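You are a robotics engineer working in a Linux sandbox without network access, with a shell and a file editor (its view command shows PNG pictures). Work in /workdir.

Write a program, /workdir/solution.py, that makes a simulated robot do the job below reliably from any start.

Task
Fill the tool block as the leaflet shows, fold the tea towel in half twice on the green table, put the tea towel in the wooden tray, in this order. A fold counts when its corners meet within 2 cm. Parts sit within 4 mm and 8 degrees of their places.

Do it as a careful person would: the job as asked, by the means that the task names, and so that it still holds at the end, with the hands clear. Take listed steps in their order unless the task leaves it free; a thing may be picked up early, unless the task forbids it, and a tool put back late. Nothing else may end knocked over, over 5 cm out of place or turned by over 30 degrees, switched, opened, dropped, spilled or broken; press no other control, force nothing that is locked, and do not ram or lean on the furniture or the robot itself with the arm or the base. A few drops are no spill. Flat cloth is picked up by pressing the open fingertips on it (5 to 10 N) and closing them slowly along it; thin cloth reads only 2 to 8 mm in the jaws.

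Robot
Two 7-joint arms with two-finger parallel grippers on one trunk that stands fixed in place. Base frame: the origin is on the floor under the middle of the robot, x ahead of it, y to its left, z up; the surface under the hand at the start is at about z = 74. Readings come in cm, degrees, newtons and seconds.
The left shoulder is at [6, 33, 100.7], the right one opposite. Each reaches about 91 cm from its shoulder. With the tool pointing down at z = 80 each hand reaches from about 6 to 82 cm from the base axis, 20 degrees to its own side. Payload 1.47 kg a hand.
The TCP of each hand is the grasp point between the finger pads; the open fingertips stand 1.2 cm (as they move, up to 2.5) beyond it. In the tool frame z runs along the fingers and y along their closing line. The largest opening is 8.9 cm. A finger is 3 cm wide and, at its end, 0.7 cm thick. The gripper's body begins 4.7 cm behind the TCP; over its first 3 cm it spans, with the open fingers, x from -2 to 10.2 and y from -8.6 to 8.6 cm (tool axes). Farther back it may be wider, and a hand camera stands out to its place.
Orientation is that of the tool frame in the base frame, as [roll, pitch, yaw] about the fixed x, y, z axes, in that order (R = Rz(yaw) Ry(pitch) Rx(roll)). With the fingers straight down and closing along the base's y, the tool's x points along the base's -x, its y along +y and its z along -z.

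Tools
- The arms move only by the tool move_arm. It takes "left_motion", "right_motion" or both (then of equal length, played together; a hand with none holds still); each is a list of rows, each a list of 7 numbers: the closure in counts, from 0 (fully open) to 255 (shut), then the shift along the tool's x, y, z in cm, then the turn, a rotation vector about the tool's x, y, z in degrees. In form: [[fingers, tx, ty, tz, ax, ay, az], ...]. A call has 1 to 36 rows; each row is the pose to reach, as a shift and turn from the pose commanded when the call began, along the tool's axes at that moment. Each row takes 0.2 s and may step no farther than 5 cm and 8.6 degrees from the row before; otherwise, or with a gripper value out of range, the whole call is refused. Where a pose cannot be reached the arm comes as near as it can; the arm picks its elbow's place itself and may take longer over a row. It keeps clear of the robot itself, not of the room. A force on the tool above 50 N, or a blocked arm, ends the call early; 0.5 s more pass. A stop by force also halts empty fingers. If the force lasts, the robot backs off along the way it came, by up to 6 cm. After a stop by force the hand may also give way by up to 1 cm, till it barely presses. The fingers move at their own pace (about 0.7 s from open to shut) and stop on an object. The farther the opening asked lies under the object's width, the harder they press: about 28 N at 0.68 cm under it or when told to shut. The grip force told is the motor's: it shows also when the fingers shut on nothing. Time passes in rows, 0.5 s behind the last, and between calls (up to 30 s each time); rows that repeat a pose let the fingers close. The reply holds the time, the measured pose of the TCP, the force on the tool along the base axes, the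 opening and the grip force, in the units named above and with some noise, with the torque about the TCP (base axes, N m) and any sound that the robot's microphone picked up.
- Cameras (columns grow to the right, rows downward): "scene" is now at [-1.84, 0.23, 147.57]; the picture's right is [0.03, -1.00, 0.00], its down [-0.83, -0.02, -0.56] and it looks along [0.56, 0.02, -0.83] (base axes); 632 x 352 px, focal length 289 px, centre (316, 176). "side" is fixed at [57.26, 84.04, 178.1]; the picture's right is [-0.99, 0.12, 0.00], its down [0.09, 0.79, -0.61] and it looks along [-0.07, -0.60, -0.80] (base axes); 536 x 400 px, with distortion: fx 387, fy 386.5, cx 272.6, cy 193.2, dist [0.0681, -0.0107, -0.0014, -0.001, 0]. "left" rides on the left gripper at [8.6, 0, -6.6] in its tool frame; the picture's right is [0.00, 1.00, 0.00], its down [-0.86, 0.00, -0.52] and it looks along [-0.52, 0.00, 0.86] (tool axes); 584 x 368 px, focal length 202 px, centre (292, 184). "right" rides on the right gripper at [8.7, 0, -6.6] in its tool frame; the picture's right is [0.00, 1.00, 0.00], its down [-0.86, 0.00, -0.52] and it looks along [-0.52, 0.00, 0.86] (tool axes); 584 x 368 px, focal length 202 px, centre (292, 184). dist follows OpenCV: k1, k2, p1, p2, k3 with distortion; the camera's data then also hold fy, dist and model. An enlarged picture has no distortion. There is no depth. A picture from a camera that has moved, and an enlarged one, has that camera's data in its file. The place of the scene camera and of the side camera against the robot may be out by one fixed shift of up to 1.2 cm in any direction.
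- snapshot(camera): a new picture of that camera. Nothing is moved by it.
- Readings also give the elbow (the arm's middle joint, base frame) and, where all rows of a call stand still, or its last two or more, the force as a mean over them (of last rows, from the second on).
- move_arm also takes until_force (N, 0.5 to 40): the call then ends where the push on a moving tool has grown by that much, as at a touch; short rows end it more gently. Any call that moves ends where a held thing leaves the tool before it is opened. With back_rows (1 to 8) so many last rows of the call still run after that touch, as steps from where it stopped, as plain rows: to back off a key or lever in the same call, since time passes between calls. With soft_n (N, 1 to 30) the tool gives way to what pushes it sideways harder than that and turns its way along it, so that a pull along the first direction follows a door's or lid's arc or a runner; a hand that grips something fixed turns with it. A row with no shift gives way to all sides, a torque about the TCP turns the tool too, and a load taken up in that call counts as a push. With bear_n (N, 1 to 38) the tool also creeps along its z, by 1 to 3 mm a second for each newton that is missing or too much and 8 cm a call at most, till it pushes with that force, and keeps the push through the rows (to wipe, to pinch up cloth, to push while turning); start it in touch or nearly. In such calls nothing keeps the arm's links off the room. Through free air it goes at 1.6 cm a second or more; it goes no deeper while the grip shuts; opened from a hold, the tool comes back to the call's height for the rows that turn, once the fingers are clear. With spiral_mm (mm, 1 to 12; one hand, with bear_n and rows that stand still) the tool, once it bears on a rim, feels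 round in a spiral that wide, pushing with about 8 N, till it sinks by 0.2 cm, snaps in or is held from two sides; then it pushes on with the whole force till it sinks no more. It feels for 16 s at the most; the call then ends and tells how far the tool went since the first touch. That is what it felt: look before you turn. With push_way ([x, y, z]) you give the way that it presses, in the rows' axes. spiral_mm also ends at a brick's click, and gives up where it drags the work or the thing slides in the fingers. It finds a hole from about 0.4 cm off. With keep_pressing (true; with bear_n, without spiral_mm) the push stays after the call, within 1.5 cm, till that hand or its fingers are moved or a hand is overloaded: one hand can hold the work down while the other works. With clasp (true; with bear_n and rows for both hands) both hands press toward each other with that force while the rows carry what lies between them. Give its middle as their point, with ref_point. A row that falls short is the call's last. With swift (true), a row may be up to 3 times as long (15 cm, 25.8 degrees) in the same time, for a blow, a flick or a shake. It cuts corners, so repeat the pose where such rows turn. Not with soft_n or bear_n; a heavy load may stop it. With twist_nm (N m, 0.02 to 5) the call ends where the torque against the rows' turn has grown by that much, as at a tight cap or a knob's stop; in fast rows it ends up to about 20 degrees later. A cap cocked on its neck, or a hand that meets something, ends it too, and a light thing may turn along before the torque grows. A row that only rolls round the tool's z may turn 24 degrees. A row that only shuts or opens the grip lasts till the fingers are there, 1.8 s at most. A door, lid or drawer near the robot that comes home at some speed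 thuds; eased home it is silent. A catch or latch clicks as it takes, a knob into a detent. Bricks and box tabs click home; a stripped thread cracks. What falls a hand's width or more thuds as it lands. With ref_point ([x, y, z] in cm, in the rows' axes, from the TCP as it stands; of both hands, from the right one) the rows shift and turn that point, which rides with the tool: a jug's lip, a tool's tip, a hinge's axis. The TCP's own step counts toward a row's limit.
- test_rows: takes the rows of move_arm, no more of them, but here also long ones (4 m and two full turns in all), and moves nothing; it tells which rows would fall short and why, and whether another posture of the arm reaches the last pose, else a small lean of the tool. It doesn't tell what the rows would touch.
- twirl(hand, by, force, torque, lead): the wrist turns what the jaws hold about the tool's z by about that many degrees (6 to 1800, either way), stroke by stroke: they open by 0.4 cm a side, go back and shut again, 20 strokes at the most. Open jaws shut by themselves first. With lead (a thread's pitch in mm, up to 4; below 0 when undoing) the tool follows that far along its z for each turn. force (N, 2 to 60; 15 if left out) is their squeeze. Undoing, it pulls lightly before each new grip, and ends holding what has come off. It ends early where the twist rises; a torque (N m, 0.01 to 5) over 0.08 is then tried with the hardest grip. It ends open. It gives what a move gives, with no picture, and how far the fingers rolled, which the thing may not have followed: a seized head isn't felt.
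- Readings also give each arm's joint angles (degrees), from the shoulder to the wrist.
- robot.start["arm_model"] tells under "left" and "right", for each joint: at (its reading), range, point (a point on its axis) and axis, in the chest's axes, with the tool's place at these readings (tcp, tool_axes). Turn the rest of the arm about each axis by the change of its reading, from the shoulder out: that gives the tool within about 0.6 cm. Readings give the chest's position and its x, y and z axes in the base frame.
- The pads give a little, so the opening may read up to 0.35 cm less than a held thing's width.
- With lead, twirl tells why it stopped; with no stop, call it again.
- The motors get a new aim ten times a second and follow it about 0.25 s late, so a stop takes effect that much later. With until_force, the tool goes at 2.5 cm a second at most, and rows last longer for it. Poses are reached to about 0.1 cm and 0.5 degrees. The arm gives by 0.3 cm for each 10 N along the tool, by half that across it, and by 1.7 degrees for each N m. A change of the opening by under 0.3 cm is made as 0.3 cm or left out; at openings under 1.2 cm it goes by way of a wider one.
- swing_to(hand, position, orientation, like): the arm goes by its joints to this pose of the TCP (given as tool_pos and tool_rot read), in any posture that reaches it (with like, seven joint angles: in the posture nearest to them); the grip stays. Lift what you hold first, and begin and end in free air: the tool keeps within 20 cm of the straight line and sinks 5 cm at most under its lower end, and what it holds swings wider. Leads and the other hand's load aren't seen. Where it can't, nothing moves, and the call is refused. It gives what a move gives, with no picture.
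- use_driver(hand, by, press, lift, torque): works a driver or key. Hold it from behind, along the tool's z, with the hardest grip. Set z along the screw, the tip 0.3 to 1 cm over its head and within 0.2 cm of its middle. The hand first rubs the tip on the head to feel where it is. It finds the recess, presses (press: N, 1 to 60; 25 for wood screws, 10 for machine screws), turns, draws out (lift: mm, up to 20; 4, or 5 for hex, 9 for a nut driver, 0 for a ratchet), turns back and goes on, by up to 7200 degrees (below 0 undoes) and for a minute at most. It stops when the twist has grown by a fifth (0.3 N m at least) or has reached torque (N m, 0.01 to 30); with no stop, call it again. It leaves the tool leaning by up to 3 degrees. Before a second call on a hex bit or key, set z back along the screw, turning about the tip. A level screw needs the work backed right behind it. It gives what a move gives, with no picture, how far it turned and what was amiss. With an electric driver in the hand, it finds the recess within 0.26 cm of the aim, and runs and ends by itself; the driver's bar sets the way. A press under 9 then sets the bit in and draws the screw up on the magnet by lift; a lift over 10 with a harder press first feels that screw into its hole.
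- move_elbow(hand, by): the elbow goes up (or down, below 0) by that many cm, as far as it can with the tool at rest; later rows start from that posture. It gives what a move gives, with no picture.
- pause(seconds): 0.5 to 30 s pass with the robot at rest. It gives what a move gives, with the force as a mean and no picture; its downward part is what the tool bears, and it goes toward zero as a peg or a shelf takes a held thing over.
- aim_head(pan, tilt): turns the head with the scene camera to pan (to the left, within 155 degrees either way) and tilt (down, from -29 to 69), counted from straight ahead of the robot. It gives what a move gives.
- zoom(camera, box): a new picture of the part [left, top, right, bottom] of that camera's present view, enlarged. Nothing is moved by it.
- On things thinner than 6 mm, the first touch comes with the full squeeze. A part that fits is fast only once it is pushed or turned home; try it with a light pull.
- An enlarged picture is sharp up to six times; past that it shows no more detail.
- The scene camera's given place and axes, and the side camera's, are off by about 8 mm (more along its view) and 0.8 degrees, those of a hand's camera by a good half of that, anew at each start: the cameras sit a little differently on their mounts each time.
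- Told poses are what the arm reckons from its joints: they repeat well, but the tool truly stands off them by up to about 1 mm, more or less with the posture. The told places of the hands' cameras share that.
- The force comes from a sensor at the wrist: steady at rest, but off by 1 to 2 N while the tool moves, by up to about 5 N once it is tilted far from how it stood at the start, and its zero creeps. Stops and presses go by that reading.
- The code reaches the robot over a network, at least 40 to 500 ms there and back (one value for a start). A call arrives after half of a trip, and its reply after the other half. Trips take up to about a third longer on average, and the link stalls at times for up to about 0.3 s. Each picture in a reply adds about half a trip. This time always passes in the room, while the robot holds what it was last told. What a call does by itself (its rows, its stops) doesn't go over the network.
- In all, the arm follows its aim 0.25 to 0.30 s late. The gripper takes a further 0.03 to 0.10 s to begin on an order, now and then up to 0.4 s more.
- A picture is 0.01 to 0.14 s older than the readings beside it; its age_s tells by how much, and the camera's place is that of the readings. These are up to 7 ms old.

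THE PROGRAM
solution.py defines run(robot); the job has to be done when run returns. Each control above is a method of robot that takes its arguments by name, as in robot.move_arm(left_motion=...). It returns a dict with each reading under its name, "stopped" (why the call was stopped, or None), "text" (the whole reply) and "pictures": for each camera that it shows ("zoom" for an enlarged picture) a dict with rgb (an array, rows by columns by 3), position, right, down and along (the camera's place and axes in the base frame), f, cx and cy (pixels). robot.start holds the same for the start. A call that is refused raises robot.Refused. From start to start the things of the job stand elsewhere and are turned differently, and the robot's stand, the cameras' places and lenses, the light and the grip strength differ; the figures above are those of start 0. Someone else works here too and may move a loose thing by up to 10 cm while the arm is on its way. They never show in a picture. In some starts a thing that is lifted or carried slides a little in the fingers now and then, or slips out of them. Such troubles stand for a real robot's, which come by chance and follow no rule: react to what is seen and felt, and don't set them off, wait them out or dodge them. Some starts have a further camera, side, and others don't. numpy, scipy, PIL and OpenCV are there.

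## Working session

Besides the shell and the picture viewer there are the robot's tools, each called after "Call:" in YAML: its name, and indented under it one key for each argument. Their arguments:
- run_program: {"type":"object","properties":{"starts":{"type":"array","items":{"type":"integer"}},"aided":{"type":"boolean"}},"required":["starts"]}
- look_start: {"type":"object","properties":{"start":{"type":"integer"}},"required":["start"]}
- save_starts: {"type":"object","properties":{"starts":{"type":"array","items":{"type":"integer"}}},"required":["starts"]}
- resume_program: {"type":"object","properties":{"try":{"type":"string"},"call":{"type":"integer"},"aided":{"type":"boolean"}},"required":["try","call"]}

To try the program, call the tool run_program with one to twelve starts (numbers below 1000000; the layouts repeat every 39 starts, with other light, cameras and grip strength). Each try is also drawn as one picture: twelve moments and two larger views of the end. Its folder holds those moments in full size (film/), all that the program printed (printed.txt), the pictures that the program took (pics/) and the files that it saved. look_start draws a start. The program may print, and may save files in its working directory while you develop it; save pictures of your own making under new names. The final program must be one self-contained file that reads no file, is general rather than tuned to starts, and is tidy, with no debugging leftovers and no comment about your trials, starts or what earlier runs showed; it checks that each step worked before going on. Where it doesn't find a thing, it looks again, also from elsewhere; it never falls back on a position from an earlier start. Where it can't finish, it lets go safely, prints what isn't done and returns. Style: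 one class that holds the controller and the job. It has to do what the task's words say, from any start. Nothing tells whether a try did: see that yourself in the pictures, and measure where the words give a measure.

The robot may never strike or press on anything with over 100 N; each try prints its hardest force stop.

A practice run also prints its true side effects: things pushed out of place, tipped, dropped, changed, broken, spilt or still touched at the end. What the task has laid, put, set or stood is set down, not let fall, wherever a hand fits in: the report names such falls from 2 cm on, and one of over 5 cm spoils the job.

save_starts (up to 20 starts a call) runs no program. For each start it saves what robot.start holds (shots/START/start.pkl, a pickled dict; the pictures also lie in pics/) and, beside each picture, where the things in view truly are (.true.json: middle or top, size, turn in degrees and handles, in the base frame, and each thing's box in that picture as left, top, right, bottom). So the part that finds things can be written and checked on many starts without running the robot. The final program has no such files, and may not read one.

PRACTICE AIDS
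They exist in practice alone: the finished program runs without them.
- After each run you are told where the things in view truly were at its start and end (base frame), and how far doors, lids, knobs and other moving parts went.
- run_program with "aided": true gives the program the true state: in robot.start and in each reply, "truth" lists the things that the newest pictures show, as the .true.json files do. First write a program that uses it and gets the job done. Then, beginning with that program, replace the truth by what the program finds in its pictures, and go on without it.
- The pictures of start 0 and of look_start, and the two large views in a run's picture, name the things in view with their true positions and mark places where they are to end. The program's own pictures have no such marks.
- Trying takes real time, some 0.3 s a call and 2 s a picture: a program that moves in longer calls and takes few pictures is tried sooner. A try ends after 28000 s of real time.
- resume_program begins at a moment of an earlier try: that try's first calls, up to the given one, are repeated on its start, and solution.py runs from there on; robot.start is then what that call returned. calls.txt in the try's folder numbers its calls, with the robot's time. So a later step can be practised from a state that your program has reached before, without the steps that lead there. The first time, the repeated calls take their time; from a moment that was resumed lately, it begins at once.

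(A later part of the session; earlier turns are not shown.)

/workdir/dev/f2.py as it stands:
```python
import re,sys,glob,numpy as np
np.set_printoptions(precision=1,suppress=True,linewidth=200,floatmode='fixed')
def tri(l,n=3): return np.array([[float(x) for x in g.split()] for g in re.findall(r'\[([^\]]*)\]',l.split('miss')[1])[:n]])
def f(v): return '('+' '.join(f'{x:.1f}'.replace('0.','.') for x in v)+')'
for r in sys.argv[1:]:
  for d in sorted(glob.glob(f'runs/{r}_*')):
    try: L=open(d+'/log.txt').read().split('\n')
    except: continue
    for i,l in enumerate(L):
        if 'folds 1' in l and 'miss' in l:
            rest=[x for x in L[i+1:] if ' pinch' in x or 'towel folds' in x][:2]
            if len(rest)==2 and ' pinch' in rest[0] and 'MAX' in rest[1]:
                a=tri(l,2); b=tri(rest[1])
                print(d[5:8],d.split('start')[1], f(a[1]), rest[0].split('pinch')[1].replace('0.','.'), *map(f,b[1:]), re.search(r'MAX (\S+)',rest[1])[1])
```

```bash
cd /workdir && sed -n 200,264p src/d_arm.py && sed -n 1,360p src/e_job.py
```

```text
def stroke_way(pose, inward, reach, drop, tilt):
    """The way on which the open fingers stroke a turned-up edge flat, the leading one raised by a tilt."""
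    start = pose[0] + pose[1][:, 2] * fingertip(RELEASE) - drop * Z
    raised, axes = start + Z * (RELEASE / 2 + 0.7) * np.sin(np.radians(tilt)), turn(np.cross(inward, Z), tilt) @ pose[1]
    return [tip_pose(start + 0.5 * inward, pose[1], RELEASE),
            *(tip_pose(raised + way * inward, axes, RELEASE) for way in (2.5, reach))]


def folded_pose(corners, spine):
    """The pose of the twice folded towel, with its x toward the second fold, which faces about spine; and its length."""
    along = max((corners[1] + corners[2] - corners[0] - corners[3]) / 2,
                (corners[2] + corners[3] - corners[0] - corners[1]) / 2, key=norm)
    return np.r_[corners.mean(axis=0)[:2], spine + wrap(heading(along) - spine, 180)], norm(along)


def tray_way(edge, corners, tray):
    """The way on which the folded towel is drawn by its second fold over the rim and into the tray."""
    onward = turn(Z, tray[2]) @ -X
    spin = turn(Z, heading(onward) - heading(-edge.inward))
    end = place(tray, (0, 0, 0)) + spin @ (edge.spot - corners.mean(axis=0)) + 0.2 * onward
    return [tip_pose(edge.spot + (end - edge.spot) * share + up * Z, spin @ edge.axes) for share, up in CROSSING]


def free_routes(start, goal, width, bodies, load=None):
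    """Ways between two poses, low and short ones first.

    They keep the hand well clear of the bodies, except on its way straight up and straight down.
    """
    def room(*poses):
        return hand_clearance(poses, width, bodies, load)

    leaving, arriving = (min(0.3, room(pose) - 0.15) for pose in (start, goal))
    if norm(start[0] - goal[0]) < 2.5 and room(start, goal) > min(leaving, arriving):
        yield [goal]
    lowest, inward = min(start[0][2], goal[0][2]), unit((35 - start[0][0], -start[0][1], 0))
    choices = product((0, 2, 4, 6.5, 9, 12, 16, 20, 25), ((0, 0), (7, 0), (15, 0), (0, 6)))
    for rise, (back, away) in sorted(choices, key=lambda c: c[0] + 0.8 * c[1][0] + 3 * c[1][1]):
        first, last = (shifted(pose, max(lowest + rise - pose[0][2], 0) * Z) for pose in (start, goal))
        first = shifted(first, away * inward)
        middle = shifted(between(first, last, 1, 1, 2)[0], -back * X)
        if room(first, middle, last) > 1.2 and room(start, first) > leaving and room(last, goal) > arriving:
            yield [first, middle, last, goal]


def split_route(route, distance):
    """A route from its first pose on, in two parts; the second begins so far from its end."""
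    for k in range(1, len(route)):
        for pose in between(route[k - 1], route[k], 1, 180):
            if norm(pose[0] - route[-1][0]) < distance:
                return [*route[1:k], pose], route[k:]
    return route[1:], []


def viewpoints():
    """The round of viewpoints without end, each time a little different."""
    chance = np.random.default_rng(0)
    yield from VIEWPOINTS
    for hand, *view in cycle(VIEWPOINTS):
        yield hand, *(view + chance.uniform(-1, 1, 4) * (6, 8, 4, 30))


def perch(pose):
    """A place in free air near the robot, from which the arm can change its posture."""
    return np.clip(pose[0], (36, -36, TABLE + 30), (50, 42, TABLE + 30)), pose[1]


# -------------------------------------------------------------------------------------- the job

class Job:
    """The controller of both arms, what they have seen on the table, and the steps of the job.

    A step that finds that it didn't work raises RuntimeError; the job then looks and tries anew.
    """

    def __init__(self, robot):
        self.robot, self.reading = robot, robot.start
        self.arms = {hand: arm_chain(robot.start, hand) for hand in HANDS}
        self.opening = {hand: self.width(hand) for hand in HANDS}
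        self.lens = {hand: (robot.start["pictures"][hand]["position"] - self.pose(hand)[0]) @ self.pose(hand)[1]
                     for hand in HANDS}
        self.mount = {hand: np.zeros(6) for hand in HANDS}
        self.balance = dict.fromkeys(HANDS)
        self.load = dict.fromkeys(HANDS)
        self.seen = {}
        self.seated, self.offered = set(), set()  # parts in their holes, and those that have been over them
        self.failures = Counter()
        self.viewpoints, self.leads = viewpoints(), []  # where to look from; the leads come first
        self.unfound = set()
        self.hindered = set()
        self.spine = 90.0  # where the towel's second fold faces
        self.tray_moved = np.zeros(3)
        self.troubles = (RuntimeError, robot.Refused, LookupError, ValueError, cv2.error)

    # ---------------------------------------------------------------------- readings and motion

    def pose(self, hand):
        axes = Rotation.from_euler("xyz", self.reading[f"{hand}_tool_rot"], degrees=True).as_matrix()
        return np.array(self.reading[f"{hand}_tool_pos"]), axes

    def joints(self, hand):
        return np.radians([self.reading[f"{hand}_joint angles"]])

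    def width(self, hand):
        return self.reading[f"{hand}_width"]

    def send(self, paths, **options):
        """One call of move_arm, with a row for each pose of the hands' paths."""
        motions = {}
        for hand, path in paths.items():
            position, axes = self.pose(hand)
            openings = np.broadcast_to(self.opening[hand], len(path))
            motions[f"{hand}_motion"] = [
                [round(255 * (1 - min(opening / FULL_OPENING, 1))), *((p - position) @ axes).tolist(),
                 *np.degrees(turn_between(axes, r) @ axes).tolist()] for (p, r), opening in zip(path, openings)]
            self.opening[hand] = float(openings[-1])
        self.reading = self.robot.move_arm(**motions, **options)
        self.check_loads()
        return self.reading["stopped"]

    def check_loads(self):
        """Notices by the opening when a load is gone, or has slid so far that it hangs by its cap or stem."""
        for hand, load in self.load.items():
            if load and self.width(hand) < 0.25:
                self.load[hand] = None
                self.lose(load.colour, self.pose(hand)[0])
                raise RuntimeError(f"the {NAMES[load.colour]} slipped out of the fingers")
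            if load and not load.hangs and self.width(hand) < load.gripped - 0.17:
                load.foot, load.hangs = load.foot - KIND[load.colour].slide * load.axis, True
                raise RuntimeError(f"the {NAMES[load.colour]} has slid far in the fingers")

    def move(self, hand, poses, step=4.0, **options):
        """Goes through the poses in straight lines; gives the reason if it was stopped."""
        path = [self.pose(hand)]
        for pose in poses:
            if norm(pose[0] - path[-1][0]) > 0.02 or norm(turn_between(path[-1][1], pose[1])) > 0.002:
                path += between(path[-1], pose, step, 6.5) + [pose]
        for first in range(1, len(path), 22):
            rows = path[first:first + 22]
            if self.send({hand: rows + rows[-1:]}, **options):
                return self.reading["stopped"]
        return None

    def glide(self, ways, step, **options):
        """Takes the hands through their poses together without a halt; gives the reason if it was stopped."""
        paths = {hand: [self.pose(hand)] for hand in ways}
        for poses in zip(*ways.values()):
            count = max(len(between(paths[hand][-1], pose, step, 6.5)) for hand, pose in zip(ways, poses))
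            for hand, pose in zip(ways, poses):
                paths[hand] += between(paths[hand][-1], pose, step, 6.5, count)
        for first in range(1, max(map(len, paths.values())), 35):
            rows = {hand: path[first:first + 35] for hand, path in paths.items()}
            if self.send({hand: path + path[-1:] for hand, path in rows.items()}, **options):
                return self.reading["stopped"]
        return None

    def go(self, hand, poses, step=4.0, **options):
        """A move that has to get there."""
        stopped = self.move(hand, poses, step, **options)
        position, axes = self.pose(hand)
        if stopped or norm(position - poses[-1][0]) > 0.7 or norm(turn_between(axes, poses[-1][1])) > 0.05:
            if not options:
                self.hindered.add(hand)
            raise RuntimeError(f"the {hand} hand didn't get through ({stopped or 'it fell short'})")

    def set_opening(self, hand, opening):
        if abs(opening - self.opening[hand]) > 0.01:
            self.opening[hand] = opening
            self.send({hand: [self.pose(hand)]})

    def obstacles(self, hand, without=()):
        """What this hand has to keep clear of."""
        bodies = [solid((60, 0, TABLE - 20), np.eye(3), (200, 200, 20), -0.3)]
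        if "near edge" in self.seen:
            bodies.append(solid((self.where("near edge") + TABLE_SIZE[0] + 20, 0, 120), np.eye(3), (20, 200, 80)))
        if "right edge" in self.seen:
            bodies.append(solid((60, self.where("right edge") - 20, 120), np.eye(3), (200, 20, 80), 1.0))
        for name, size, margin in (("block", BLOCK_SIZE, 0.0), ("tray", TRAY_SIZE, 1.0)):
            if name in self.seen and name not in without:
                pose = self.where(name)
                bodies.append(solid(place(pose, Z * size[2] / 2), turn(Z, pose[2]), size / 2, margin))
        if "leaflet" in self.seen:
            pose, (depth, width, height) = self.where("leaflet"), LEAFLET_SIZE
            for side in (-1, 1):
                axes = turn(Z, pose[2]) @ turn(Y, -side * np.degrees(np.arctan2(depth / 2, height)))
                half = (0.1, width / 2 + 0.7, np.hypot(depth / 2, height) / 2)
                bodies.append(solid(place(pose, (side * depth / 4, 0, height / 2)), axes, half, 0.7))
        for colour in KIND.keys() - set(without):
            if colour in self.seated:
                bodies += part_solids(colour, self.seat(colour), turn(Z, self.where("block")[2]))
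            elif colour in self.seen:
                foot, axis = self.where(colour)
                bodies += part_solids(colour, foot, frame_along(axis), 0.1)
        if "other arm" in without:
            return bodies
        other = OTHER[hand]
        position, axes = self.pose(other)
        bodies.append(solid(position + axes @ (3, 0, -8), axes, (8, 8.6, 10.5), 2.0))
        links = link_points(self.arms[other], self.joints(other))[0]
        return bodies + [solid(point, np.eye(3), (0, 0, 0), LINK_RADIUS + 2) for point in links[2:]]

    def path_is_safe(self, hand, path, bodies):
        """Whether the arm's links stay clear along a joint path, or at least come little nearer."""
        links = link_points(self.arms[hand], path)
        needed = min(LINK_RADIUS, clearance(links[:1], bodies, LINK_RADIUS) - 0.3)
        return clearance(links, bodies, LINK_RADIUS) >= needed

    def good_postures(self, hand, poses, bodies):
        """Joint angles at the first pose from which the arm can follow the others, best first."""
        arm = self.arms[hand]

        def merit(path):
            return ease(arm, path) - 2 * abs(path[0] - self.joints(hand)).max()

        for path in sorted(postures(arm, poses), key=merit, reverse=True):
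            if clearance(link_points(arm, path), bodies, LINK_RADIUS + 1) > LINK_RADIUS + 0.7:
                yield path[0]

    def can_follow(self, hand, poses, without=()):
        bodies = self.obstacles(hand, [*without, "other arm"])
        return next(self.good_postures(hand, poses, bodies), None) is not None

    def route_to(self, hand, goal, then, bodies):
        """A clear route to the goal that lets the arm go on through then, and the ease of it all."""
        start = self.pose(hand)
        for route in islice(free_routes(start, goal, self.width(hand), bodies, self.load[hand]), 6):
            for path in follow(self.arms[hand], self.joints(hand), [start, *route]):
                for onward in follow(self.arms[hand], path[-1:], [goal, *then]):
                    if self.path_is_safe(hand, np.vstack([path, onward]), bodies):
                        return route, ease(self.arms[hand], onward)
        return None, -np.inf

    def travel(self, hand, goal, then=(), watch=None):
        """Takes the hand to the goal through free air, in a posture that can go on through then.

        watch is called while the hand is still well short of the goal.
        """
        bodies = self.obstacles(hand)
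        route, merit = self.route_to(hand, goal, then, bodies)
        if route and merit < 45 and not self.load[hand]:
            best = max((ease(self.arms[hand], path) for path in postures(self.arms[hand], [goal, *then])), default=0)
            wanting = merit < best - 15
        else:
            wanting = route is None
        if wanting or hand in self.hindered:
            self.hindered.discard(hand)
            self.change_posture(hand, goal, then, bodies)
            route = self.route_to(hand, goal, then, bodies)[0]
        if route is None:
            self.back_off(hand)
            raise RuntimeError(f"the {hand} hand has no clear way")
        step = 3.0 if self.load[hand] else 4.5
        if watch:
            first, route = split_route([self.pose(hand), *route], 15)
            self.go(hand, first, step)
            watch()
        self.go(hand, route, step)

    def back_off(self, hand):
        """Draws a hand that is down among the things gently back along its fingers."""
        position, axes = self.pose(hand)
        if position[2] < TABLE + 20:
            self.move(hand, [(position - 4 * axes[:, 2] + Z, axes)], 0.5, until_force=6)

    def change_posture(self, hand, goal, then, bodies):
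        """Brings the arm, high above the table, into a posture that suits the goal, if need be by way of a plain one."""
        start = self.pose(hand)
        for spot in (perch(start), shifted(start, max(TABLE + 24 - start[0][2], 0) * Z)):
            route = self.route_to(hand, spot, (), bodies)[0]
            if route:
                self.go(hand, route, 4.5)
                if not self.swing_for(hand, goal, then, bodies):
                    self.swing_for(hand, (np.array([46, 20 * self.arms[hand].side, TABLE + 30]), DOWN), (), bodies)
                    self.swing_for(hand, goal, then, bodies)
                return

    def swing_for(self, hand, goal, then, bodies):
        """Swings the arm to a perch from which it can go to the goal and on; tells whether it found a safe way."""
        arm, width, load = self.arms[hand], self.width(hand), self.load[hand]
        for shift in ((0, 0, 0), (3, 12 * arm.side, 0), (9, 0, -5)):
            rest = shifted(perch(goal), shift)
            for route in islice(free_routes(rest, goal, width, bodies, load), 3):
                for posture in self.good_postures(hand, [rest, *route, *then], bodies):
                    line = np.linspace(self.joints(hand)[0], posture, 25)
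                    poses = list(zip(*forward(arm, line)[:2]))
                    if self.path_is_safe(hand, line, bodies) and hand_clearance(poses, width, bodies, load) > 2:
                        self.swing(hand, rest, posture)
                        return True
        return False

    def swing(self, hand, pose, posture):
        angles = Rotation.from_matrix(pose[1]).as_euler("xyz", degrees=True)
        self.reading = self.robot.swing_to(hand=hand, position=pose[0].tolist(), orientation=angles.tolist(),
                                           like=np.degrees(posture).tolist())
        if self.reading["stopped"]:
            raise RuntimeError(f"the {hand} arm was stopped in its swing ({self.reading['stopped']})")

    def park(self, hand):
        side = self.arms[hand].side
        spot = np.array([34.0, 48.0 if side > 0 else -36.0, TABLE + 30])
        if norm(self.pose(hand)[0] - spot) > 1:
            self.travel(hand, (spot, hand_axes(30 * side)))

    # ----------------------------------------------------------------------------------- looking

    def eye(self, hand):
        position, axes = self.pose(hand)
        return position + axes @ self.lens[hand]

    def calibrate(self, hand):
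        """Finds how the hand's camera really sits, from the open fingers in its picture."""
        self.set_opening(hand, FULL_OPENING)
        for box in ([117, 130, 467, 350], [92, 110, 492, 362], [0, 0, 584, 368]):
            raw = self.robot.zoom(camera=hand, box=box)["pictures"]["zoom"]
            pic = develop(raw, self.eye(hand), np.zeros(6), self.balance[hand])
            mount = fit_mount(pic, self.pose(hand), self.width(hand))
            if mount is not None:
                self.mount[hand] = mount
                return True
        return False

    def picture(self, hand, raw=None):
        """A picture of the hand's camera, with the robot and the leaflet marked as not free."""
        raw = raw or self.robot.snapshot(camera=hand)["pictures"][hand]
        pic = develop(raw, self.eye(hand), self.mount[hand], self.balance[hand])
        self.balance[hand] = pic.balance
        for seen_hand in HANDS:
            position, axes = self.pose(seen_hand)
            pieces = hand_pieces(round(self.width(seen_hand), 1))
            for piece in pieces[:-3] if seen_hand == hand else pieces:
                pic.free *= 1 - silhouette(pic, position + piece @ axes.T, 0.1 if seen_hand == hand else 1.0)
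        links = link_points(self.arms[OTHER[hand]], self.joints(OTHER[hand]))[0]
        for ends in zip(links, links[1:]):
            pic.free *= 1 - silhouette(pic, np.array(ends), LINK_RADIUS)
        return pic

    def where(self, name):
        return self.seen[name].place

    def seat(self, colour):
        """Where the part's foot stands when it is home in its hole."""
        return place(self.where("block"), HOLES[colour] - KIND[colour].hole_depth * Z)

    def remember(self, name, found, doubt, moved=False):
        """Keeps a sighting, unless an earlier one, still believed, was much surer."""
        if found is not None and (moved or name not in self.seen or doubt < 1.3 * self.seen[name].doubt):
            self.seen[name] = Record(place=found, doubt=doubt)

    def lose(self, name, spot):
        """Notes that a thing has to be looked for, first from around this spot."""
        if name in self.seen:
            self.seen[name].doubt = np.inf
        hand = "left" if spot[1] > -8 else "right"
        outward = heading(spot - self.arms[hand].points[0])
        for back, height, aside in ((3, 21, 0), (3, 17, 55), (3, 17, -55), (14, 20, 0), (-9, 20, 0), (4, 19, 160)):
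            x, y = spot[:2] - back * turn(Z, outward)[:2, 0]
            self.leads.append((hand, x, y, height, outward + aside * self.arms[hand].side))

    def without_parts(self, pic, hand):
        """The picture with the seated parts and the hand's load marked as not free."""
        clouds = [part_points(colour, self.seat(colour), Z) for colour in self.seated]
        if self.load[hand]:
            (position, axes), load = self.pose(hand), self.load[hand]
            clouds.append(position + part_points(load.colour, load.foot, load.axis) @ axes.T)
        return covered(pic, clouds, 0.1)

    def note_block(self, pic, hand):
        """Finds the block where it was, else anywhere in the picture; tells whether it did."""
        pose, moved = None, False
        if "block" in self.seen:
            pose = fit_block(self.without_parts(pic, hand), self.where("block"))
        if pose is None:
            pose = search_block(pic, partial(self.before_leaflet, pic))
            pose = None if pose is None else fit_block(pic, pose)
            moved = pose is not None and "block" in self.seen and norm((pose - self.where("block"))[:2]) > 2
        if pose is None:
            return False
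        self.remember("block", pose, max(norm(place(pose, Z) - pic.origin), 28), moved)
        return True

    def before_leaflet(self, pic, points):
        """Which points on the table the leaflet doesn't hide in this picture."""
        points = np.asarray(points)[..., :2]
        if "leaflet" not in self.seen or not points.size:
            return np.ones(points.shape[:-1], bool)
        pose = self.where("leaflet")
        hidden = silhouette(pic, place(pose, leaflet_points()), 0.5).astype(np.float32)
        pixels = project(pic, np.concatenate([points, np.full_like(points[..., :1], TABLE + 2)], axis=-1))
        return (sample(hidden, pixels) < 0.5) | ((points - pose[:2]) @ turn(Z, pose[2])[:2, 0] < -LEAFLET_SIZE[0] / 2)

    def open_table(self, points, margin=0.5, things=("block", "tray", "leaflet", "towel")):
        """Which points lie on the table, clear of these things."""
        points = np.asarray(points)
        good = np.ones(points.shape[:-1], bool)
        for axis, name in enumerate(("near edge", "right edge")):
            if name in self.seen:
                good &= abs(points[..., axis] - self.where(name) - TABLE_SIZE[axis] / 2) < TABLE_SIZE[axis] / 2 - margin + 2
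        sizes = {"block": BLOCK_SIZE, "tray": TRAY_SIZE, "leaflet": LEAFLET_SIZE, "towel": TOWEL_SIZE}
        for name in self.seen.keys() & things:
            good &= ~within_footprint(self.where(name)[:3], sizes[name], points, margin)
        return good

    def note_edges(self, pic, doubt):
        """Notes the table's edges; green that begins well inside a known edge begins behind something."""
        for name, edge in zip(("near edge", "right edge"), find_table(pic)):
            if edge is not None and (name not in self.seen or edge < self.where(name) + self.seen[name].doubt):
                self.remember(name, edge, doubt)

    def note_furniture(self, pic, hand):
        self.note_edges(pic, 0.3)
        if "near edge" in self.seen:
            pose, score = find_leaflet(pic, self.where("near edge"))
            self.remember("leaflet", pose, 1.5 / max(score, 0.01) ** 3, score > 0.65)
        self.note_block(pic, hand)
        self.note_tray(pic)
        self.remember("towel", *find_towel(pic, lambda points: self.before_leaflet(pic, points)
                                           & self.open_table(points, 0, ("block", "leaflet"))))

    def note_tray(self, pic):
        """Finds the tray where it was, or else where it has been moved to."""
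        rough = search_tray(pic, self.where("block") if "block" in self.seen else None)
        pose, score = fit_tray(pic, self.where("tray"), 0) if "tray" in self.seen else (None, 0)
        moved = False
        if rough is not None or pose is not None:
            other, other_score = fit_tray(pic, pose, 12) if rough is None else fit_tray(pic, rough, 2)
```

```bash
cd /workdir && sed -n 360,716p src/e_job.py; cat dev/dbg.py; cat dev/rec.py
```

```text
            other, other_score = fit_tray(pic, pose, 12) if rough is None else fit_tray(pic, rough, 2)
            if other_score > max(1.3 * score + 0.06, 0.22):
                pose, score, moved = other, other_score, True
        if score > 0.22:
            self.remember("tray", pose, norm(place(pose, Z) - pic.origin) / score, moved)

    def loose_parts(self):
        return [colour for colour in KIND if colour not in self.seated
                and all(not load or load.colour != colour for load in self.load.values())]

    def note_parts(self, pic, expected=None):
        """Takes over what the picture shows of the loose parts; tells whether it found the expected one.

        Once a part has given trouble, it may also lie on the towel or, if it is a vial, on its side.
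        """
        loose = self.loose_parts()
        strays = {colour for colour in loose if self.failures[colour]}

        def allowed(points):
            things = ["block", "tray", "leaflet"] + ([] if strays else ["towel"])
            return self.open_table(points, -0.3, things) & self.before_leaflet(pic, points)

        ground = sum(colour_map(pic, name) for name in ("green", "paper", "stripe")[:3 if strays else 1])
        found = find_vials(pic, allowed, ground, bool(strays & VIALS.keys())) if VIALS.keys() & loose else {}
        found.update({colour: find_tool(pic, colour, allowed) for colour in TOOLS.keys() & loose})
        if expected and not found.get(expected):
            found[expected] = find_again(pic, expected, *self.where(expected))
        for colour in loose:
            if colour in self.seen and shows_bare_table(pic, colour, *self.where(colour)):
                if not found.get(colour):
                    self.lose(colour, self.where(colour)[0])
                del self.seen[colour]
            if found.get(colour):
                self.remember(colour, found[colour], max(norm(found[colour][0] - pic.origin), 25), colour == expected)
            elif colour in self.offered & self.missing():
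                home = find_again(pic, colour, self.seat(colour), Z)
                if home and norm(home[0] - self.seat(colour)) < 0.5:
                    self.seated.add(colour)
        return bool(found.get(expected))

    def missing(self):
        wanted = ["near edge", "right edge", "leaflet", "block", "tray", "towel", *self.loose_parts()]
        return {name for name in wanted if name not in self.seen or self.seen[name].doubt == np.inf}

    def look_from(self, hand, x, y, height, yaw):
        """A picture from this viewpoint, or from as near it as the hand can get."""
        if abs(self.pose(OTHER[hand])[0][1] - y) < 36:
            self.park(OTHER[hand])
        self.rise(hand)
        spot, bodies = np.array([x, y, TABLE + height]), self.obstacles(hand)
        inward = unit((np.array([35, 10 * self.arms[hand].side, 0]) - spot) * (X + Y))
        goals = ((spot + back * inward + back * Z / 2, hand_axes(yaw)) for back in range(0, 25, 4))
        goal = next((goal for goal in goals if hand_clearance([goal], 3.0, bodies, self.load[hand]) > 1.5
                     and self.can_follow(hand, [goal])), None)
        if goal is None:
            raise RuntimeError(f"the {hand} hand has no room there")
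        self.set_opening(hand, 0.0)
        self.travel(hand, goal)
        return self.picture(hand)

    def survey(self, least=0):
        """Looks from one place after another, so many at the least, till what went missing is found."""
        for count in range(len(self.leads) + len(VIEWPOINTS)):
            if count >= least and self.missing() <= self.unfound:
                break
            if count == 6:
                self.failures.update(self.missing())
            hand, *view = self.leads.pop(0) if self.leads else next(self.viewpoints)
            try:
                pic = self.look_from(hand, *view)
            except self.troubles as trouble:
                print(f"Leaving out a viewpoint: {trouble}.")
                continue
            self.note_furniture(pic, hand)
            self.note_parts(pic)
        self.leads, self.unfound = [], self.missing()

    # ------------------------------------------------------------------------- planning for parts

    def ways_to_hole(self, load):
        """Ways to seat the load: the hand's poses above the hole, at home, drawn back and off."""
        if not load.can_stand:
            return
        kind, row = KIND[load.colour], wrap(self.where("block")[2] - 90, 180)
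        bodies = self.obstacles("left", [load.colour, "other arm"])
        for aside in (0, 180) if load.colour in FLAT_HEADS else (0, -10, 10, -20, 20, 180):
            home = pose_for(load, self.seat(load.colour), hand_axes(row + aside, load.lean))
            way = [shifted(home, (kind.hole_depth + 4.5) * Z), home, shifted(home, -6 * home[1][:, 2])]
            if (hand_clearance(way[:2], load.width, bodies) > 0.05
                    and hand_clearance(way[1:], load.width + kind.release, bodies) > -0.1):
                yield way + [(way[-1][0] - 4 * X + 3 * Z, hand_axes(row + aside, min(load.lean, 10)))]

    def free_spots(self, origin, bodies):
        """Roomy spots on the table within the left hand's easy reach, those near the origin first."""
        spots = np.c_[GRID[::8, ::8].reshape(-1, 2), np.full(GRID[::8, ::8].size // 2, TABLE)]
        reach = np.linalg.norm((spots - self.arms["left"].points[0])[:, :2], axis=1)
        way = np.linalg.norm((spots - origin)[:, :2], axis=1)
        room = np.min([distance_to(body, spots + 2 * Z) for body in bodies], axis=0)
        good = self.open_table(spots, 3.5) & (reach > 28) & (reach < 69) & (spots[:, 1] > -10) & (way > 4) & (room > 3.5)
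        return spots[good][np.argsort((way - 4 * np.minimum(room, 7))[good])][:60:3]

    def ways_aside(self, hand, load, origin):
        """Ways to set the load down where it is taken more easily; a vial upright, if this grasp allows it."""
        def upright(next_load):
            return [[]] if next_load.can_stand else []

        kind, bodies = KIND[load.colour], self.obstacles(hand, [load.colour, "other arm"])[1:]
        for spot in self.free_spots(origin, bodies):
            if kind is VIAL and load.can_stand:
                outward = heading(spot - self.arms[hand].points[0])
                choices = [(spot, Z, [hand_axes(outward + aside, load.lean) for aside in (0, -30, 30, -70, 70)])]
            else:
                turns = [turn(Z, yaw) for yaw in ((90,) if kind is TOOL else (90, 180, -120))]
                choices = [(spot + kind.radius * Z - 0.4 * kind.length * t @ X, t @ X, [t @ load.level]) for t in turns]
            for foot, axis, turns in choices:
                onward = upright if kind is VIAL and not load.can_stand else self.ways_to_hole
                if (not self.open_table([foot, foot + kind.length * axis], 1.5).all()
                        or next(self.takings("left", load.colour, foot, axis, onward), None) is None):
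                    continue
                for axes in turns:
                    home = pose_for(load, foot, axes)
                    way = [shifted(home, 3 * Z), home, shifted(home, kind.hover * Z)]
                    if hand_clearance(way, load.width + 1.5, bodies) > 0.6:
                        yield way

    def takings(self, hand, colour, foot, axis, ways):
        """Grasps of a part, roomiest first, each with the poses that go on through one of ways(load)."""
        bodies, shoulder = self.obstacles(hand, [colour, "other arm"])[1:], self.arms[hand].points[0]
        grasps, onward = [], {}
        for yaw, lean in grasp_angles(colour, axis, heading(foot - shoulder)):
            pose = grasp_pose(colour, foot, axis, yaw, lean)
            if norm(pose[0] - 24.7 * pose[1][:, 2] - shoulder) < 72:
                grasps.append((yaw, lean, pose, load_of(colour, pose, foot, axis)))
        for spare, needed in ((1.9, 0.7), (1.3, 0.3), (0.8, 0.0)):
            for yaw, lean, pose, load in grasps:
                hover, hold = hover_pose(colour, pose), (lean, *load.axis.round(1))
                if onward.get(hold) == [] or hand_clearance([hover, pose], load.width + spare, bodies) < needed:
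                    continue
                if hold not in onward:
                    onward[hold] = list(islice(ways(load), 3))
                for way in onward[hold]:
                    yield Record(hand=hand, colour=colour, yaw=yaw, lean=lean, opening=load.width + spare, load=load,
                                 poses=[hover, pose, shifted(pose, LIFT * Z)], way=way)

    def plan(self, colour, aside=False):
        """A way to take the part and seat it, or else to set it aside; after failures, another one."""
        foot, axis = self.where(colour)
        hands = sorted(HANDS, key=lambda hand: norm(foot - self.arms[hand].points[0]) - 12 * (hand == "left"))
        skip = 3 * (self.failures[colour] // 3 % 3)
        for hand in hands if aside else ["left"]:
            bodies = self.obstacles(hand, [colour, "other arm"])
            ways = partial(self.ways_aside, hand, origin=foot) if aside else self.ways_to_hole
            for plan in islice(self.takings(hand, colour, foot, axis, ways), skip, 60):
                if not self.can_follow(hand, plan.poses + plan.way, [colour]):
                    continue
                for route in islice(free_routes(plan.poses[-1], plan.way[0], plan.load.width, bodies, plan.load), 2):
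                    if self.can_follow(hand, plan.poses + route + plan.way, [colour]):
                        plan.poses, plan.aside = plan.poses + route + plan.way, aside
                        return plan
        return None

    def next_plan(self):
        """The plan for the next part, or for one that stands in its way."""
        known = [colour for colour in self.loose_parts() if colour not in self.missing()]
        due = [colour for colour in known if colour in TOOLS or self.seated >= TOOLS.keys()]
        due.sort(key=lambda colour: norm(self.where(colour)[0] - self.seat("yellow")) + 100 * (self.failures[colour] // 2))
        near = [colour for colour in known if colour not in due
                and any(norm(self.where(colour)[0] - self.where(other)[0]) < 12 for other in due)]
        for aside, colours in ((False, due), (True, due + near)):
            for colour in colours:
                plan = self.plan(colour, aside)
                if plan:
                    return plan
        for colour in due:
            self.failures[colour] += 1
            self.lose(colour, self.where(colour)[0])
        raise RuntimeError("no part that is due can be taken" if due else "no part that is due is in sight")

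    # -------------------------------------------------------------------------- filling the block

    def make_room(self, hand, poses):
        """Parks the other hand if it is anywhere near these poses."""
        other = self.pose(OTHER[hand])[0]
        if min(norm((pose[0] - other)[:2]) for pose in dense([self.pose(hand), *poses], 5, 180)) < 42:
            self.park(OTHER[hand])

    def rise(self, hand):
        """Lifts a hand that is down at the table straight up."""
        if self.pose(hand)[0][2] < TABLE + 5:
            self.move(hand, [shifted(self.pose(hand), 4 * Z)], 1.0, until_force=8)

    def pick(self, plan):
        """Takes the part and lifts it; where it turns out to lie otherwise, it leaves it for a new plan."""
        hand, colour, kind = plan.hand, plan.colour, KIND[plan.colour]
        planned_axis = self.where(colour)[1]
        self.make_room(hand, plan.poses)
        self.rise(hand)
        self.set_opening(hand, min(plan.opening, self.opening[hand]))
        self.travel(hand, plan.poses[0], plan.poses[1:])
        self.set_opening(hand, plan.opening)
        if not self.note_parts(self.picture(hand), colour):
            if colour in self.seen:
                self.lose(colour, plan.poses[1][0])
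            raise RuntimeError(f"the {NAMES[colour]} isn't where it was seen")
        foot, axis = self.where(colour)
        yaw = plan.yaw + (wrap(heading(axis) - heading(planned_axis)) if axis[2] < 0.7 else 0)
        grasp = grasp_pose(colour, foot, axis, yaw, plan.lean)
        hover = hover_pose(colour, grasp)
        if (norm(grasp[0] - plan.poses[1][0]) > 1.5 or axis @ planned_axis < 0.99
                or hand_clearance([hover, grasp], plan.opening, self.obstacles(hand, [colour])[1:]) < 0):
            return
        self.go(hand, [hover])
        self.go(hand, [shifted(grasp, 0.6 * Z * (kind is TOOL))], 0.5, until_force=4)
        if kind is TOOL:
            self.move(hand, [shifted(grasp, -0.9 * Z)], 0.15, until_force=4)
            self.move(hand, [shifted(self.pose(hand), kind.gap * Z)])
        self.set_opening(hand, plan.load.width + 0.4)
        self.set_opening(hand, 0.0)
        if abs(self.width(hand) - plan.load.width) > 0.35:
            self.set_opening(hand, plan.opening)
            self.lose(colour, foot)
            raise RuntimeError(f"the fingers didn't close on the {NAMES[colour]}")
        del self.seen[colour]
        self.load[hand] = Record(**vars(load_of(colour, self.pose(hand), foot, axis)),
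                                 gripped=self.width(hand), hangs=False, aside=plan.aside, tries=0)
        self.go(hand, [shifted(self.pose(hand), LIFT * Z)], 1.0)
        self.measure_load(self.picture(hand), hand)

    def measure_load(self, pic, hand):
        """Looks whether the part sits in the fingers as it was taken, and notes where it has slid to."""
        (position, axes), load = self.pose(hand), self.load[hand]
        foot, axis = position + axes @ load.foot, axes @ load.axis
        clouds = [part_points(colour, self.seat(colour), Z) for colour in self.seated]
        pic = covered(pic, [c[(c - pic.origin) @ pic.axes[2] < (foot - pic.origin) @ pic.axes[2]] for c in clouds], 0.4)
        near, _, near_share = fit_part(pic, load.colour, foot, axis, axes, (0.15, 0.05, 0.15, 0.01), (0.15, 0.08))
        far, _, far_share = max((fit_part(pic, load.colour, foot - slide * axis, axis, axes, (0.4, 0.1, 0.5, 0.01))
                                 for slide in (0, 0.7, 1.3)), key=lambda fit: fit[2])
        if far_share > max(0.48, near_share + 0.2):
            load.foot = load.foot + (far - foot) @ axes
        elif near_share > 0.28 and norm(near - foot) < 0.35:
            load.foot = load.foot + (near - foot) @ axes * (0.8 if load.colour in TOOLS else 0.4)

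    def watch_block(self, hand):
        before = self.where("block")
        self.note_block(self.picture(hand), hand)
        if np.ptp([place(pose, box_corners(BLOCK_SIZE)) for pose in (before, self.where("block"))], axis=0).max() > 1.2:
            raise RuntimeError("the block has been moved")

    def insert(self, hand, way):
        """Carries the load over its hole, aims it by sight, sets it in and lets go."""
        load = self.load[hand]
        colour, kind = load.colour, KIND[load.colour]
        aside = heading(way[1][1] @ Y) - 90 - self.where("block")[2]
        self.make_room(hand, way)
        self.travel(hand, way[0], way[1:], partial(self.watch_block, hand))
        self.offered.add(colour)
        for look in range(4):
            pic = self.picture(hand)
            if not look:
                self.measure_load(pic, hand)
            if not self.note_block(pic, hand) and not look:
                self.lose("block", self.where("block")[:3])
                self.back_off(hand)
                raise RuntimeError("the block isn't in sight")
            home = pose_for(load, self.seat(colour), hand_axes(self.where("block")[2] + aside, load.lean))
            above = shifted(home, (kind.hole_depth + 0.7) * Z)
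            miss = above[0] - self.pose(hand)[0]
            if norm(miss[:2]) > 2:
                return
            if self.move(hand, [shifted(above, max(-miss[2], 0) * Z), above], 1.0, until_force=5) or norm(miss) < 0.25:
                break
        if not self.set_in(hand, home):
            load.tries += 1
            self.move(hand, [shifted(above, 3 * Z)], 0.5, until_force=15)
            raise RuntimeError(f"the {NAMES[colour]} didn't go into its hole")
        self.let_go(hand, load.width + kind.release)
        self.seated.add(colour)
        self.move(hand, [shifted(self.pose(hand), -6 * home[1][:, 2])], 1.5)

    def set_in(self, hand, home):
        """Lowers the load into its hole, feeling round for it on the rim; tells whether it stands on the hole's floor."""
        def height():
            return self.pose(hand)[0][2] - home[0][2]

        rim = KIND[self.load[hand].colour].hole_depth
        push = {"bear_n": 8, "push_way": (-Z @ self.pose(hand)[1]).tolist()}
        for _ in range(3):
            if not self.move(hand, [shifted(self.pose(hand), -(height() + 0.7) * Z)], 0.3, until_force=5):
                return False
            if height() < 0.6:
                return True
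            before = height()
            self.send({hand: [self.pose(hand)] * 8}, **push)
            if height() > rim - 0.35:
                self.send({hand: [self.pose(hand)] * 3}, spiral_mm=6, **push)
            if height() > before - 0.15:
                break
        return height() < 0.9

    def let_go(self, hand, opening):
        self.load[hand] = None
        self.set_opening(hand, opening)

    def set_aside(self, hand, way):
        self.make_room(hand, way)
        self.travel(hand, way[0], way[1:])
        self.measure_load(self.picture(hand), hand)
        self.set_down(hand, 4.5)

    def set_down(self, hand, depth):
        """Lowers the load till it touches, by so much at most, lets go and lifts the hand."""
        load = self.load[hand]
        self.move(hand, [shifted(self.pose(hand), -depth * Z)], 0.3, until_force=4)
        position, axes = self.pose(hand)
        self.let_go(hand, load.width + 1.5)
        self.remember(load.colour, (position + axes @ load.foot, axes @ load.axis), 40, True)
        self.go(hand, [shifted((position, axes), KIND[load.colour].hover * Z)], 1.5)

    def deliver(self, hand):
        """Seats the load; where that can't be done from this grasp, sets it down for another."""
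        def feasible(ways):
            return next((way for way in islice(ways, 12) if self.can_follow(hand, way)), None)

        load, (position, axes) = self.load[hand], self.pose(hand)
        foot = position + axes @ load.foot
        if load.hangs and foot[2] < TABLE + 3:
            self.set_down(hand, 3.5)
            return
        way = None if load.aside or load.hangs or load.tries > 1 else feasible(self.ways_to_hole(load))
        if way:
            self.insert(hand, way)
            return
        way = feasible(self.ways_aside(hand, load, foot))
        if way is None:
            load.tries = 0
            raise RuntimeError(f"there is no free spot for the {NAMES[load.colour]}")
        self.set_aside(hand, way)

    def block_is_full(self):
        """Looks over the block; a part that doesn't show in its hole but on the table is due again."""
        x, y, yaw = self.where("block")[:3]
        pic = self.look_from("left", x - 4, y, 27, wrap(yaw - 90, 180))
        self.note_block(pic, "left")
        doubtful = {colour for colour in KIND if not shows_part(pic, colour, self.seat(colour), Z)}
        self.seated -= doubtful
        self.note_parts(pic)
        self.seated |= doubtful - self.seen.keys()
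        return not self.loose_parts()

    def fill_block(self):
        setbacks = 0
        for _ in range(150):
            hand, colour = next((hand for hand in HANDS if self.load[hand]), None), None
            try:
                if not hand or "block" in self.missing():
                    self.survey()
                if "block" in self.missing():
# ---- development wrapper: logs to log.txt, compares with the truth in aided runs
import time, traceback, pickle, builtins
np.set_printoptions(precision=2, suppress=True, linewidth=220)
LOG = open('log.txt', 'w')
def log(*a):
    builtins.print(*a, file=LOG, flush=True)
def print(*a):
    log('!!', *a)
LEN = dict(red=15.2, blue=14.2, yellow=14.2, purple=14.8, pink=15.0)
TNAME = {c: ('little ' + n if c in TOOLS else n) for c, n in NAMES.items()}
class Spy:
    def __init__(s, robot):
        s.r, s.start, s.Refused, s.n, s.T, s.t, s.npic, s.recs = robot, robot.start, robot.Refused, 0, {}, 0, 0, []
        s.take(robot.start)
    def take(s, r):
        for t in r.get('truth') or []:
            k = t['name'] + ('_top' if 'top' in t else '')
            o = s.T.get(k)
            if o and 'centre' in t and 'shirt' not in k and 'towel' not in k and norm(np.subtract(t['centre'], o['centre'])) > 1.5 and k not in s.busy:
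                log(f'   [{s.n}] truth moved', k, o['centre'], '->', t['centre'], t.get('yaw'), t.get('tilt'))
            s.T[k] = t
    busy = ()
    def __getattr__(s, name):
        def call(**kw):
            s.n += 1
            r = getattr(s.r, name)(**kw)
            s.t = r.get('time_s', s.t); s.take(r)
            if r.get('pictures'): s.npic += 1
            if r.get('stopped') and 'as much as was asked' not in r['stopped']: log(f'   [{s.n}] stopped:', r['stopped'][:160])
            i = r['text'].lower().find('sound')
            if i >= 0: log(f'   [{s.n}]', r['text'][i:i + 100].replace('\n', ' '))
            return r
        return call
class Dev(Job):
    def say(s, *a): log(f'[{s.robot.n} p{s.robot.npic} t{s.robot.t:.0f}]', *a)
    def tr(s, colour): return s.robot.T.get(TNAME[colour])
    def err(s, colour, foot, axis):
        t = s.tr(colour)
        if not t: return ''
        return f"err {foot + axis * LEN.get(colour, 6) / 2 - t['centre']} yaw {t['yaw']} tilt {t['tilt']}"
    inhand = {}
    def send(s, paths, **o):
        r = super().send(paths, **o)
        if 'spiral_mm' in o: s.say(' SPIRAL', s.reading['text'][:200].replace('\n', ' '))
        elif 'push_way' in o: s.say(' PUSH', s.pose('left')[0] - paths['left'][0][0])
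        for h, L in s.load.items():
            t = L and s.tr(L.colour)
            if t:
                p, R = s.pose(h); c = (t['centre'] - p) @ R; o = s.inhand.get(h)
                if o and o[0] is L and norm(c - o[1]) > 0.25:
                    s.say(' SLID', L.colour, 'hand', c - o[1], 'base', R @ (c - o[1]), 'tilt', t['tilt'], f'exp {np.degrees(np.arccos((R @ L.axis)[2])):.0f}', 'w', s.width(h), 'h', f'{p[2] - TABLE:.0f}')
                    o = None
                if not o or o[0] is not L: s.inhand[h] = (L, c)
        return r
    def picture(s, hand, raw=None):
        raw = raw or s.robot.snapshot(camera=hand)['pictures'][hand]
        s.robot.recs.append(dict(n=s.robot.n, hand=hand, raw={**raw, 'rgb': cv2.imencode('.png', raw['rgb'])[1]}, reading={k: v for k, v in s.reading.items() if k not in ('pictures', 'text', 'truth', 'arm_model')},
                                 truth=dict(s.robot.T), mount=s.mount[hand], load=pickle.dumps(s.load), seen=pickle.dumps(s.seen), seated=set(s.seated)))
        return super().picture(hand, raw)
    def look_round(s):
        super().look_round()
        s.say('mounts', s.mount['left'], s.mount['right'], 'missing', s.missing())
        for c in KIND:
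            if c in s.seen and s.tr(c) and norm((s.where(c)[0] + s.where(c)[1] * LEN.get(c, 6) / 2 - s.tr(c)['centre'])) > 0.6: s.say('survey', c, s.err(c, *s.where(c)))
    def pick(s, plan):
        s.robot.busy = ()
        s.say('pick', plan.colour, plan.hand, 'aside' * plan.aside, f'yaw {plan.yaw:.0f} lean {plan.lean} open {plan.opening:.1f}')
        super().pick(plan)
    def note_parts(s, pic, expected=None, **k):
        m = s.missing(); r = super().note_parts(pic, expected, **k)
        if r: s.robot.busy = (TNAME[expected],); s.say(' hover', s.err(expected, *s.where(expected)))
        for c in (m - s.missing()) & KIND.keys():
            if s.failures[c]: s.say(' refound', c, *(['in hole'] if c in s.seated else [*s.where(c), s.err(c, *s.where(c))]))
        return r
    def measure_load(s, pic, hand):
        L = s.load[hand]; f = L.foot
        super().measure_load(pic, hand)
        p, R = s.pose(hand)
        s.say(' load', L.foot - f, s.err(L.colour, p + R @ L.foot, R @ L.axis))
    def note_block(s, pic, hand):
        r = super().note_block(pic, hand); t = s.robot.T.get('tool block')
        if s.load[hand] and (not r or not t or norm((s.where('block')[:2] - t['centre'][:2])) > 0.12): s.say(' block', r, s.where('block') - [*t['centre'][:2], t['yaw'], 0] if t else s.where('block'))
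        return r
    def let_go(s, hand, opening):
        L = s.load[hand]; p, R = s.pose(hand)
        if L: s.say(' let go at', p + R @ L.foot - (s.seat(L.colour) if not L.aside else 0))
        super().let_go(hand, opening)
    def insert(s, hand, way):
        c = s.load[hand].colour; super().insert(hand, way); t = s.robot.T.get('tool block')
        if c in s.seated: s.say(' seated', s.err(c, s.seat(c), Z), f"dyaw {wrap(s.tr(c)['yaw'] - t['yaw'], 180):.0f}" if t and c in TOOLS else '')
    def look_from(s, *a):
        if s.seated or s.failures: s.say(' look', a[0], np.array(a[1:]).round(), s.missing())
        return super().look_from(*a)
    def swing(s, hand, pose, posture):
        super().swing(hand, pose, posture); s.say(' swing', hand, np.degrees(s.joints(hand)[0] - posture).round())
    def tc(s): return np.array(s.robot.T['tea towel']['own_corners']) if 'tea towel' in s.robot.T else None
    def look_at_towel(s):
        c = super().look_at_towel(); t = s.tc(); n = folds_of(c, 9)
        msg = f'towel folds {n} sides {np.linalg.norm(c - np.roll(c, -1, axis=0), axis=1).round(1)}'
        if t is not None:
            if n == 0: msg += f' err {(c - t)[:, :2].ravel().round(1)}'
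            elif n == 1: msg += f' err {(c - t)[[0, 3], :2].ravel().round(1)} miss {t[1] - t[0]} {t[2] - t[3]}'
            W = s.robot.T['wooden tray_top']
            if n == 2:
                d = t[0] - s.robot.T['tea towel']['centre']; F = turn(Z, heading(d) + 126)
                msg += f' miss {(t[1] - t[0]) @ F} {(t[2] - t[0]) @ F} {(t[3] - t[0]) @ F} MAX {max(norm(a - b) for a in t for b in t):.2f}'
            if n == 2: msg += f" top {s.robot.T['tea towel'].get('top_z', 0) - TABLE:.1f} tray err {wrap(s.where('tray') - [*W['top'][:2], W['yaw'] + 90], 180).round(1)} off {((s.robot.T['tea towel']['centre'] - np.array(W['top'])) @ turn(Z, W['yaw'] + 90))[:2].round(1)}"
        s.say(msg); return c
    def load_share(s, hand, edge, rest):
        r = super().load_share(hand, edge, rest); s.shares = getattr(s, 'shares', []) + [round(float(r), 2)]; return r
    def pinch(s, edges, *a):
        s.shares = []
        try: super().pinch(edges, *a)
        finally: s.say(' pinch', s.shares, [s.width(h) for h in edges])
    def draw(s, ways, step=1.5):
        t = s.tc(); super().draw(ways, step)
        if t is not None and len(ways) == 2 and len(ways['right']) == 1: s.say(' drawn', (s.tc() - t)[[0, 3], :2].ravel(), f"{s.pose('right')[0][0] - s.p0:.1f}")
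    def move_tray(s, c): s.robot.busy = ('wooden tray',); s.say(' tray', c.round(1)); super().move_tray(c)
    def draw_aside(s, c, f): s.say(' aside', f, round(s.lack_of_room(c, f), 1)); super().draw_aside(c, f)
    def fold_lengthwise(s, c): s.p0 = c[1][0] - 4.6; super().fold_lengthwise(c)
def run(robot):
    job = Dev(Spy(robot)); t0 = time.time()
    try:
        MAIN(job)
    except Exception:
        log(traceback.format_exc())
    job.say('END', f'real {time.time() - t0:.0f}', 'cpu', round(time.process_time()))
    pickle.dump(job.robot.recs, open('recs.pkl', 'wb'))
def MAIN(job): job.run()
import sys,pickle
sys.path.insert(0,'/workdir/dev'); from build import source
exec(source())
np.set_printoptions(precision=2,suppress=True,linewidth=200)
LEN = dict(red=15.2, blue=14.2, yellow=14.2, purple=14.8, pink=15.0)
TNAME = {c: ('little ' + n if c in TOOLS else n) for c, n in NAMES.items()}
LENS={}
def recs(d):
    R=pickle.load(open(f'runs/{d}/recs.pkl','rb'))
    for r in R[:2]:
        h=r['hand']; A=Rotation.from_euler('xyz',r['reading'][h+'_tool_rot'],degrees=True).as_matrix(); LENS[d,h]=(np.array(r['raw']['position'])-r['reading'][h+'_tool_pos'])@A
    return {(r['n'] if i>1 else -i):r for i,r in enumerate(R)}
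def job(d,r):
    i=int(d.split('start')[1])%39
    j=Job(Record(Refused=KeyError,start=pickle.load(open(f'shots/{i}/start.pkl','rb')))); j.reading=r['reading']; j.lens={h:LENS[d,h] for h in HANDS}; j.mount[r['hand']]=r['mount']
    j.load=pickle.loads(r['load']); j.seen=pickle.loads(r['seen']); j.seated=r['seated']
    for k,v in r.get('extra',{}).items(): setattr(j,k,pickle.loads(v))
    raw={**r['raw'],'rgb':cv2.imdecode(r['raw']['rgb'],1)}; pic=j.picture(r['hand'],raw); pic.raw=raw['rgb']
    return j,pic
def true_part(r,c):
    t=r['truth'][TNAME[c]]
    if t['tilt']>45:
        u=turn(Z,t['yaw']-90)@X; return t['centre']-u*LEN.get(c,6)/2+Z*.05*(c in TOOLS),u
    return t['centre']-Z*LEN.get(c,6)/2,Z
def crop(pic,centre,half,k,marks=()):
    u,v=np.round(centre).astype(int); M=np.array([[k,0,k*(half-u)],[0,k,k*(half-v)]],float)
    im=cv2.warpAffine(pic.raw,M,(2*half*k,2*half*k),flags=cv2.INTER_CUBIC)
    for pts,col in marks:
        for p in project(pic,pts): cv2.circle(im,tuple(np.round((M@[*p,1])*16).astype(int)),16,col,-1,cv2.LINE_AA,4)
    return im
def show(ims,cols=3):
    h=max(i.shape[0] for i in ims); w=max(i.shape[1] for i in ims)
    ims=[cv2.copyMakeBorder(i,0,h-i.shape[0],0,w-i.shape[1],0) for i in ims]; ims+=[0*ims[0]]*(-len(ims)%cols)
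    cv2.imwrite('view/a.png',np.vstack([np.hstack(ims[i:i+cols]) for i in range(0,len(ims),cols)])[...,::-1])
```

```bash
cd /workdir && python dev/f2.py 057 058 059 060 061 066 2>&1 | head -70; cat runs/066_start23426/log.txt | tail -20
```

```text
057 19502 (-.4 -.4 .3)  [.66] [.82] (-.7 -.1 .3) (-.6 .8 1.4) 1.72
057 19503 (-1.0 -.6 .5)  [.03, .9, .37] [.72] (-.4 -.5 .3) (.6 -1.1 .8) 1.49
057 19504 (-.8 -.5 .5)  [.18] [.72] (-.1 -.3 .8) (.4 -.4 .9) 1.21
057 19507 (-.7 -.5 .3)  [.62] [.74] (-.4 -.8 .4) (.2 -.7 1.3) 1.49
057 19509 (-1.0 -.6 .5)  [.28] [.43] (.1 -.1 .8) (7.0 7.4 2.9) 10.59
057 19511 (-.9 -.6 .3)  [.33] [.49] (1.7 .3 .3) (1.5 .6 3.1) 3.50
057 19518 (-.2 -.2 .9)  [.5] [.7] (-.7 -.3 .3) (-.4 .6 1.1) 1.32
057 19537 (-.7 -.6 .9)  [.29] [.66] (-.1 -.5 .3) (.7 .9 1.5) 2.01
066 23400 (-.5 -.6 .4)  [.19] [.76] (-.4 -.4 .3) (-.4 .3 1.0) 1.12
066 23404 (-.6 -.3 .6)  [.64] [.72] (-.7 -.8 .3) (-.3 .2 1.3) 1.47
066 23407 (-.2 -.3 .2)  [.21] [.75] (-.5 -.4 .3) (-.4 .4 1.2) 1.33
066 23412 (-.4 -.4 .5)  [.33] [.68] (-.8 -.3 .3) (-.5 .4 1.1) 1.35
066 23416 (-.9 -.7 .4)  [.02, .24] [.61] (-.5 -.3 .3) (.8 -.9 1.4) 1.81
066 23418 (.1 .0 .6)  [.43] [.75] (-.5 -.5 .3) (-.6 .5 1.2) 1.43
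066 23422 (-.6 -.5 .4)  [-1.0, -.25, 1.0] [.48] (2.0 -.5 .3) (.7 1.6 1.6) 2.82
066 23424 (-.7 -.3 .4)  [-1.0, .9] [.65] (-1.0 -.0 .2) (.0 -.5 1.2) 1.50
066 23425 (.5 .2 1.5)  [.25] [.83] (-1.1 -.4 .0) (-1.1 .8 1.3) 1.88
066 23426 (-.8 -.9 .2)  [.15] [.92] (-1.1 1.2 .2) (-.3 2.2 1.2) 2.49
066 23430 (.1 -.1 .4)  [.03, 1.0, .28] [.65] (.0 -3.1 .0) (-.2 .2 1.6) 4.11
066 23433 (.0 -.1 .2)  [.39] [.65] (-.5 -.6 .3) (-.5 .4 1.2) 1.36
[144 p23 t326]  swing right [-2.  1.  1. -0.  1. -0. -1.]
!! Trying again: the right hand has no clear way.
[145 p23 t328]  swing right [-2.  1.  1. -0.  1. -0. -1.]
!! Trying again: the right hand has no clear way.
[147 p23 t331]  swing right [-2.  1.  1. -0.  1. -0. -1.]
!! Trying again: the right hand has no clear way.
[149 p23 t334]  swing right [-2.  1.  1. -0.  1. -0. -1.]
!! Trying again: the right hand has no clear way.
Traceback (most recent call last):
  File "solution.py", line 2234, in run
    MAIN(job)
    ~~~~^^^^^
  File "solution.py", line 2249, in MAIN
    s.put_towel_away()
    ~~~~~~~~~~~~~~~~^^
  File "solution.py", line 2061, in put_towel_away
    raise RuntimeError("the tea towel isn't folded and in the tray")
RuntimeError: the tea towel isn't folded and in the tray

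[149 p23 t334] END real 871 cpu 24
```

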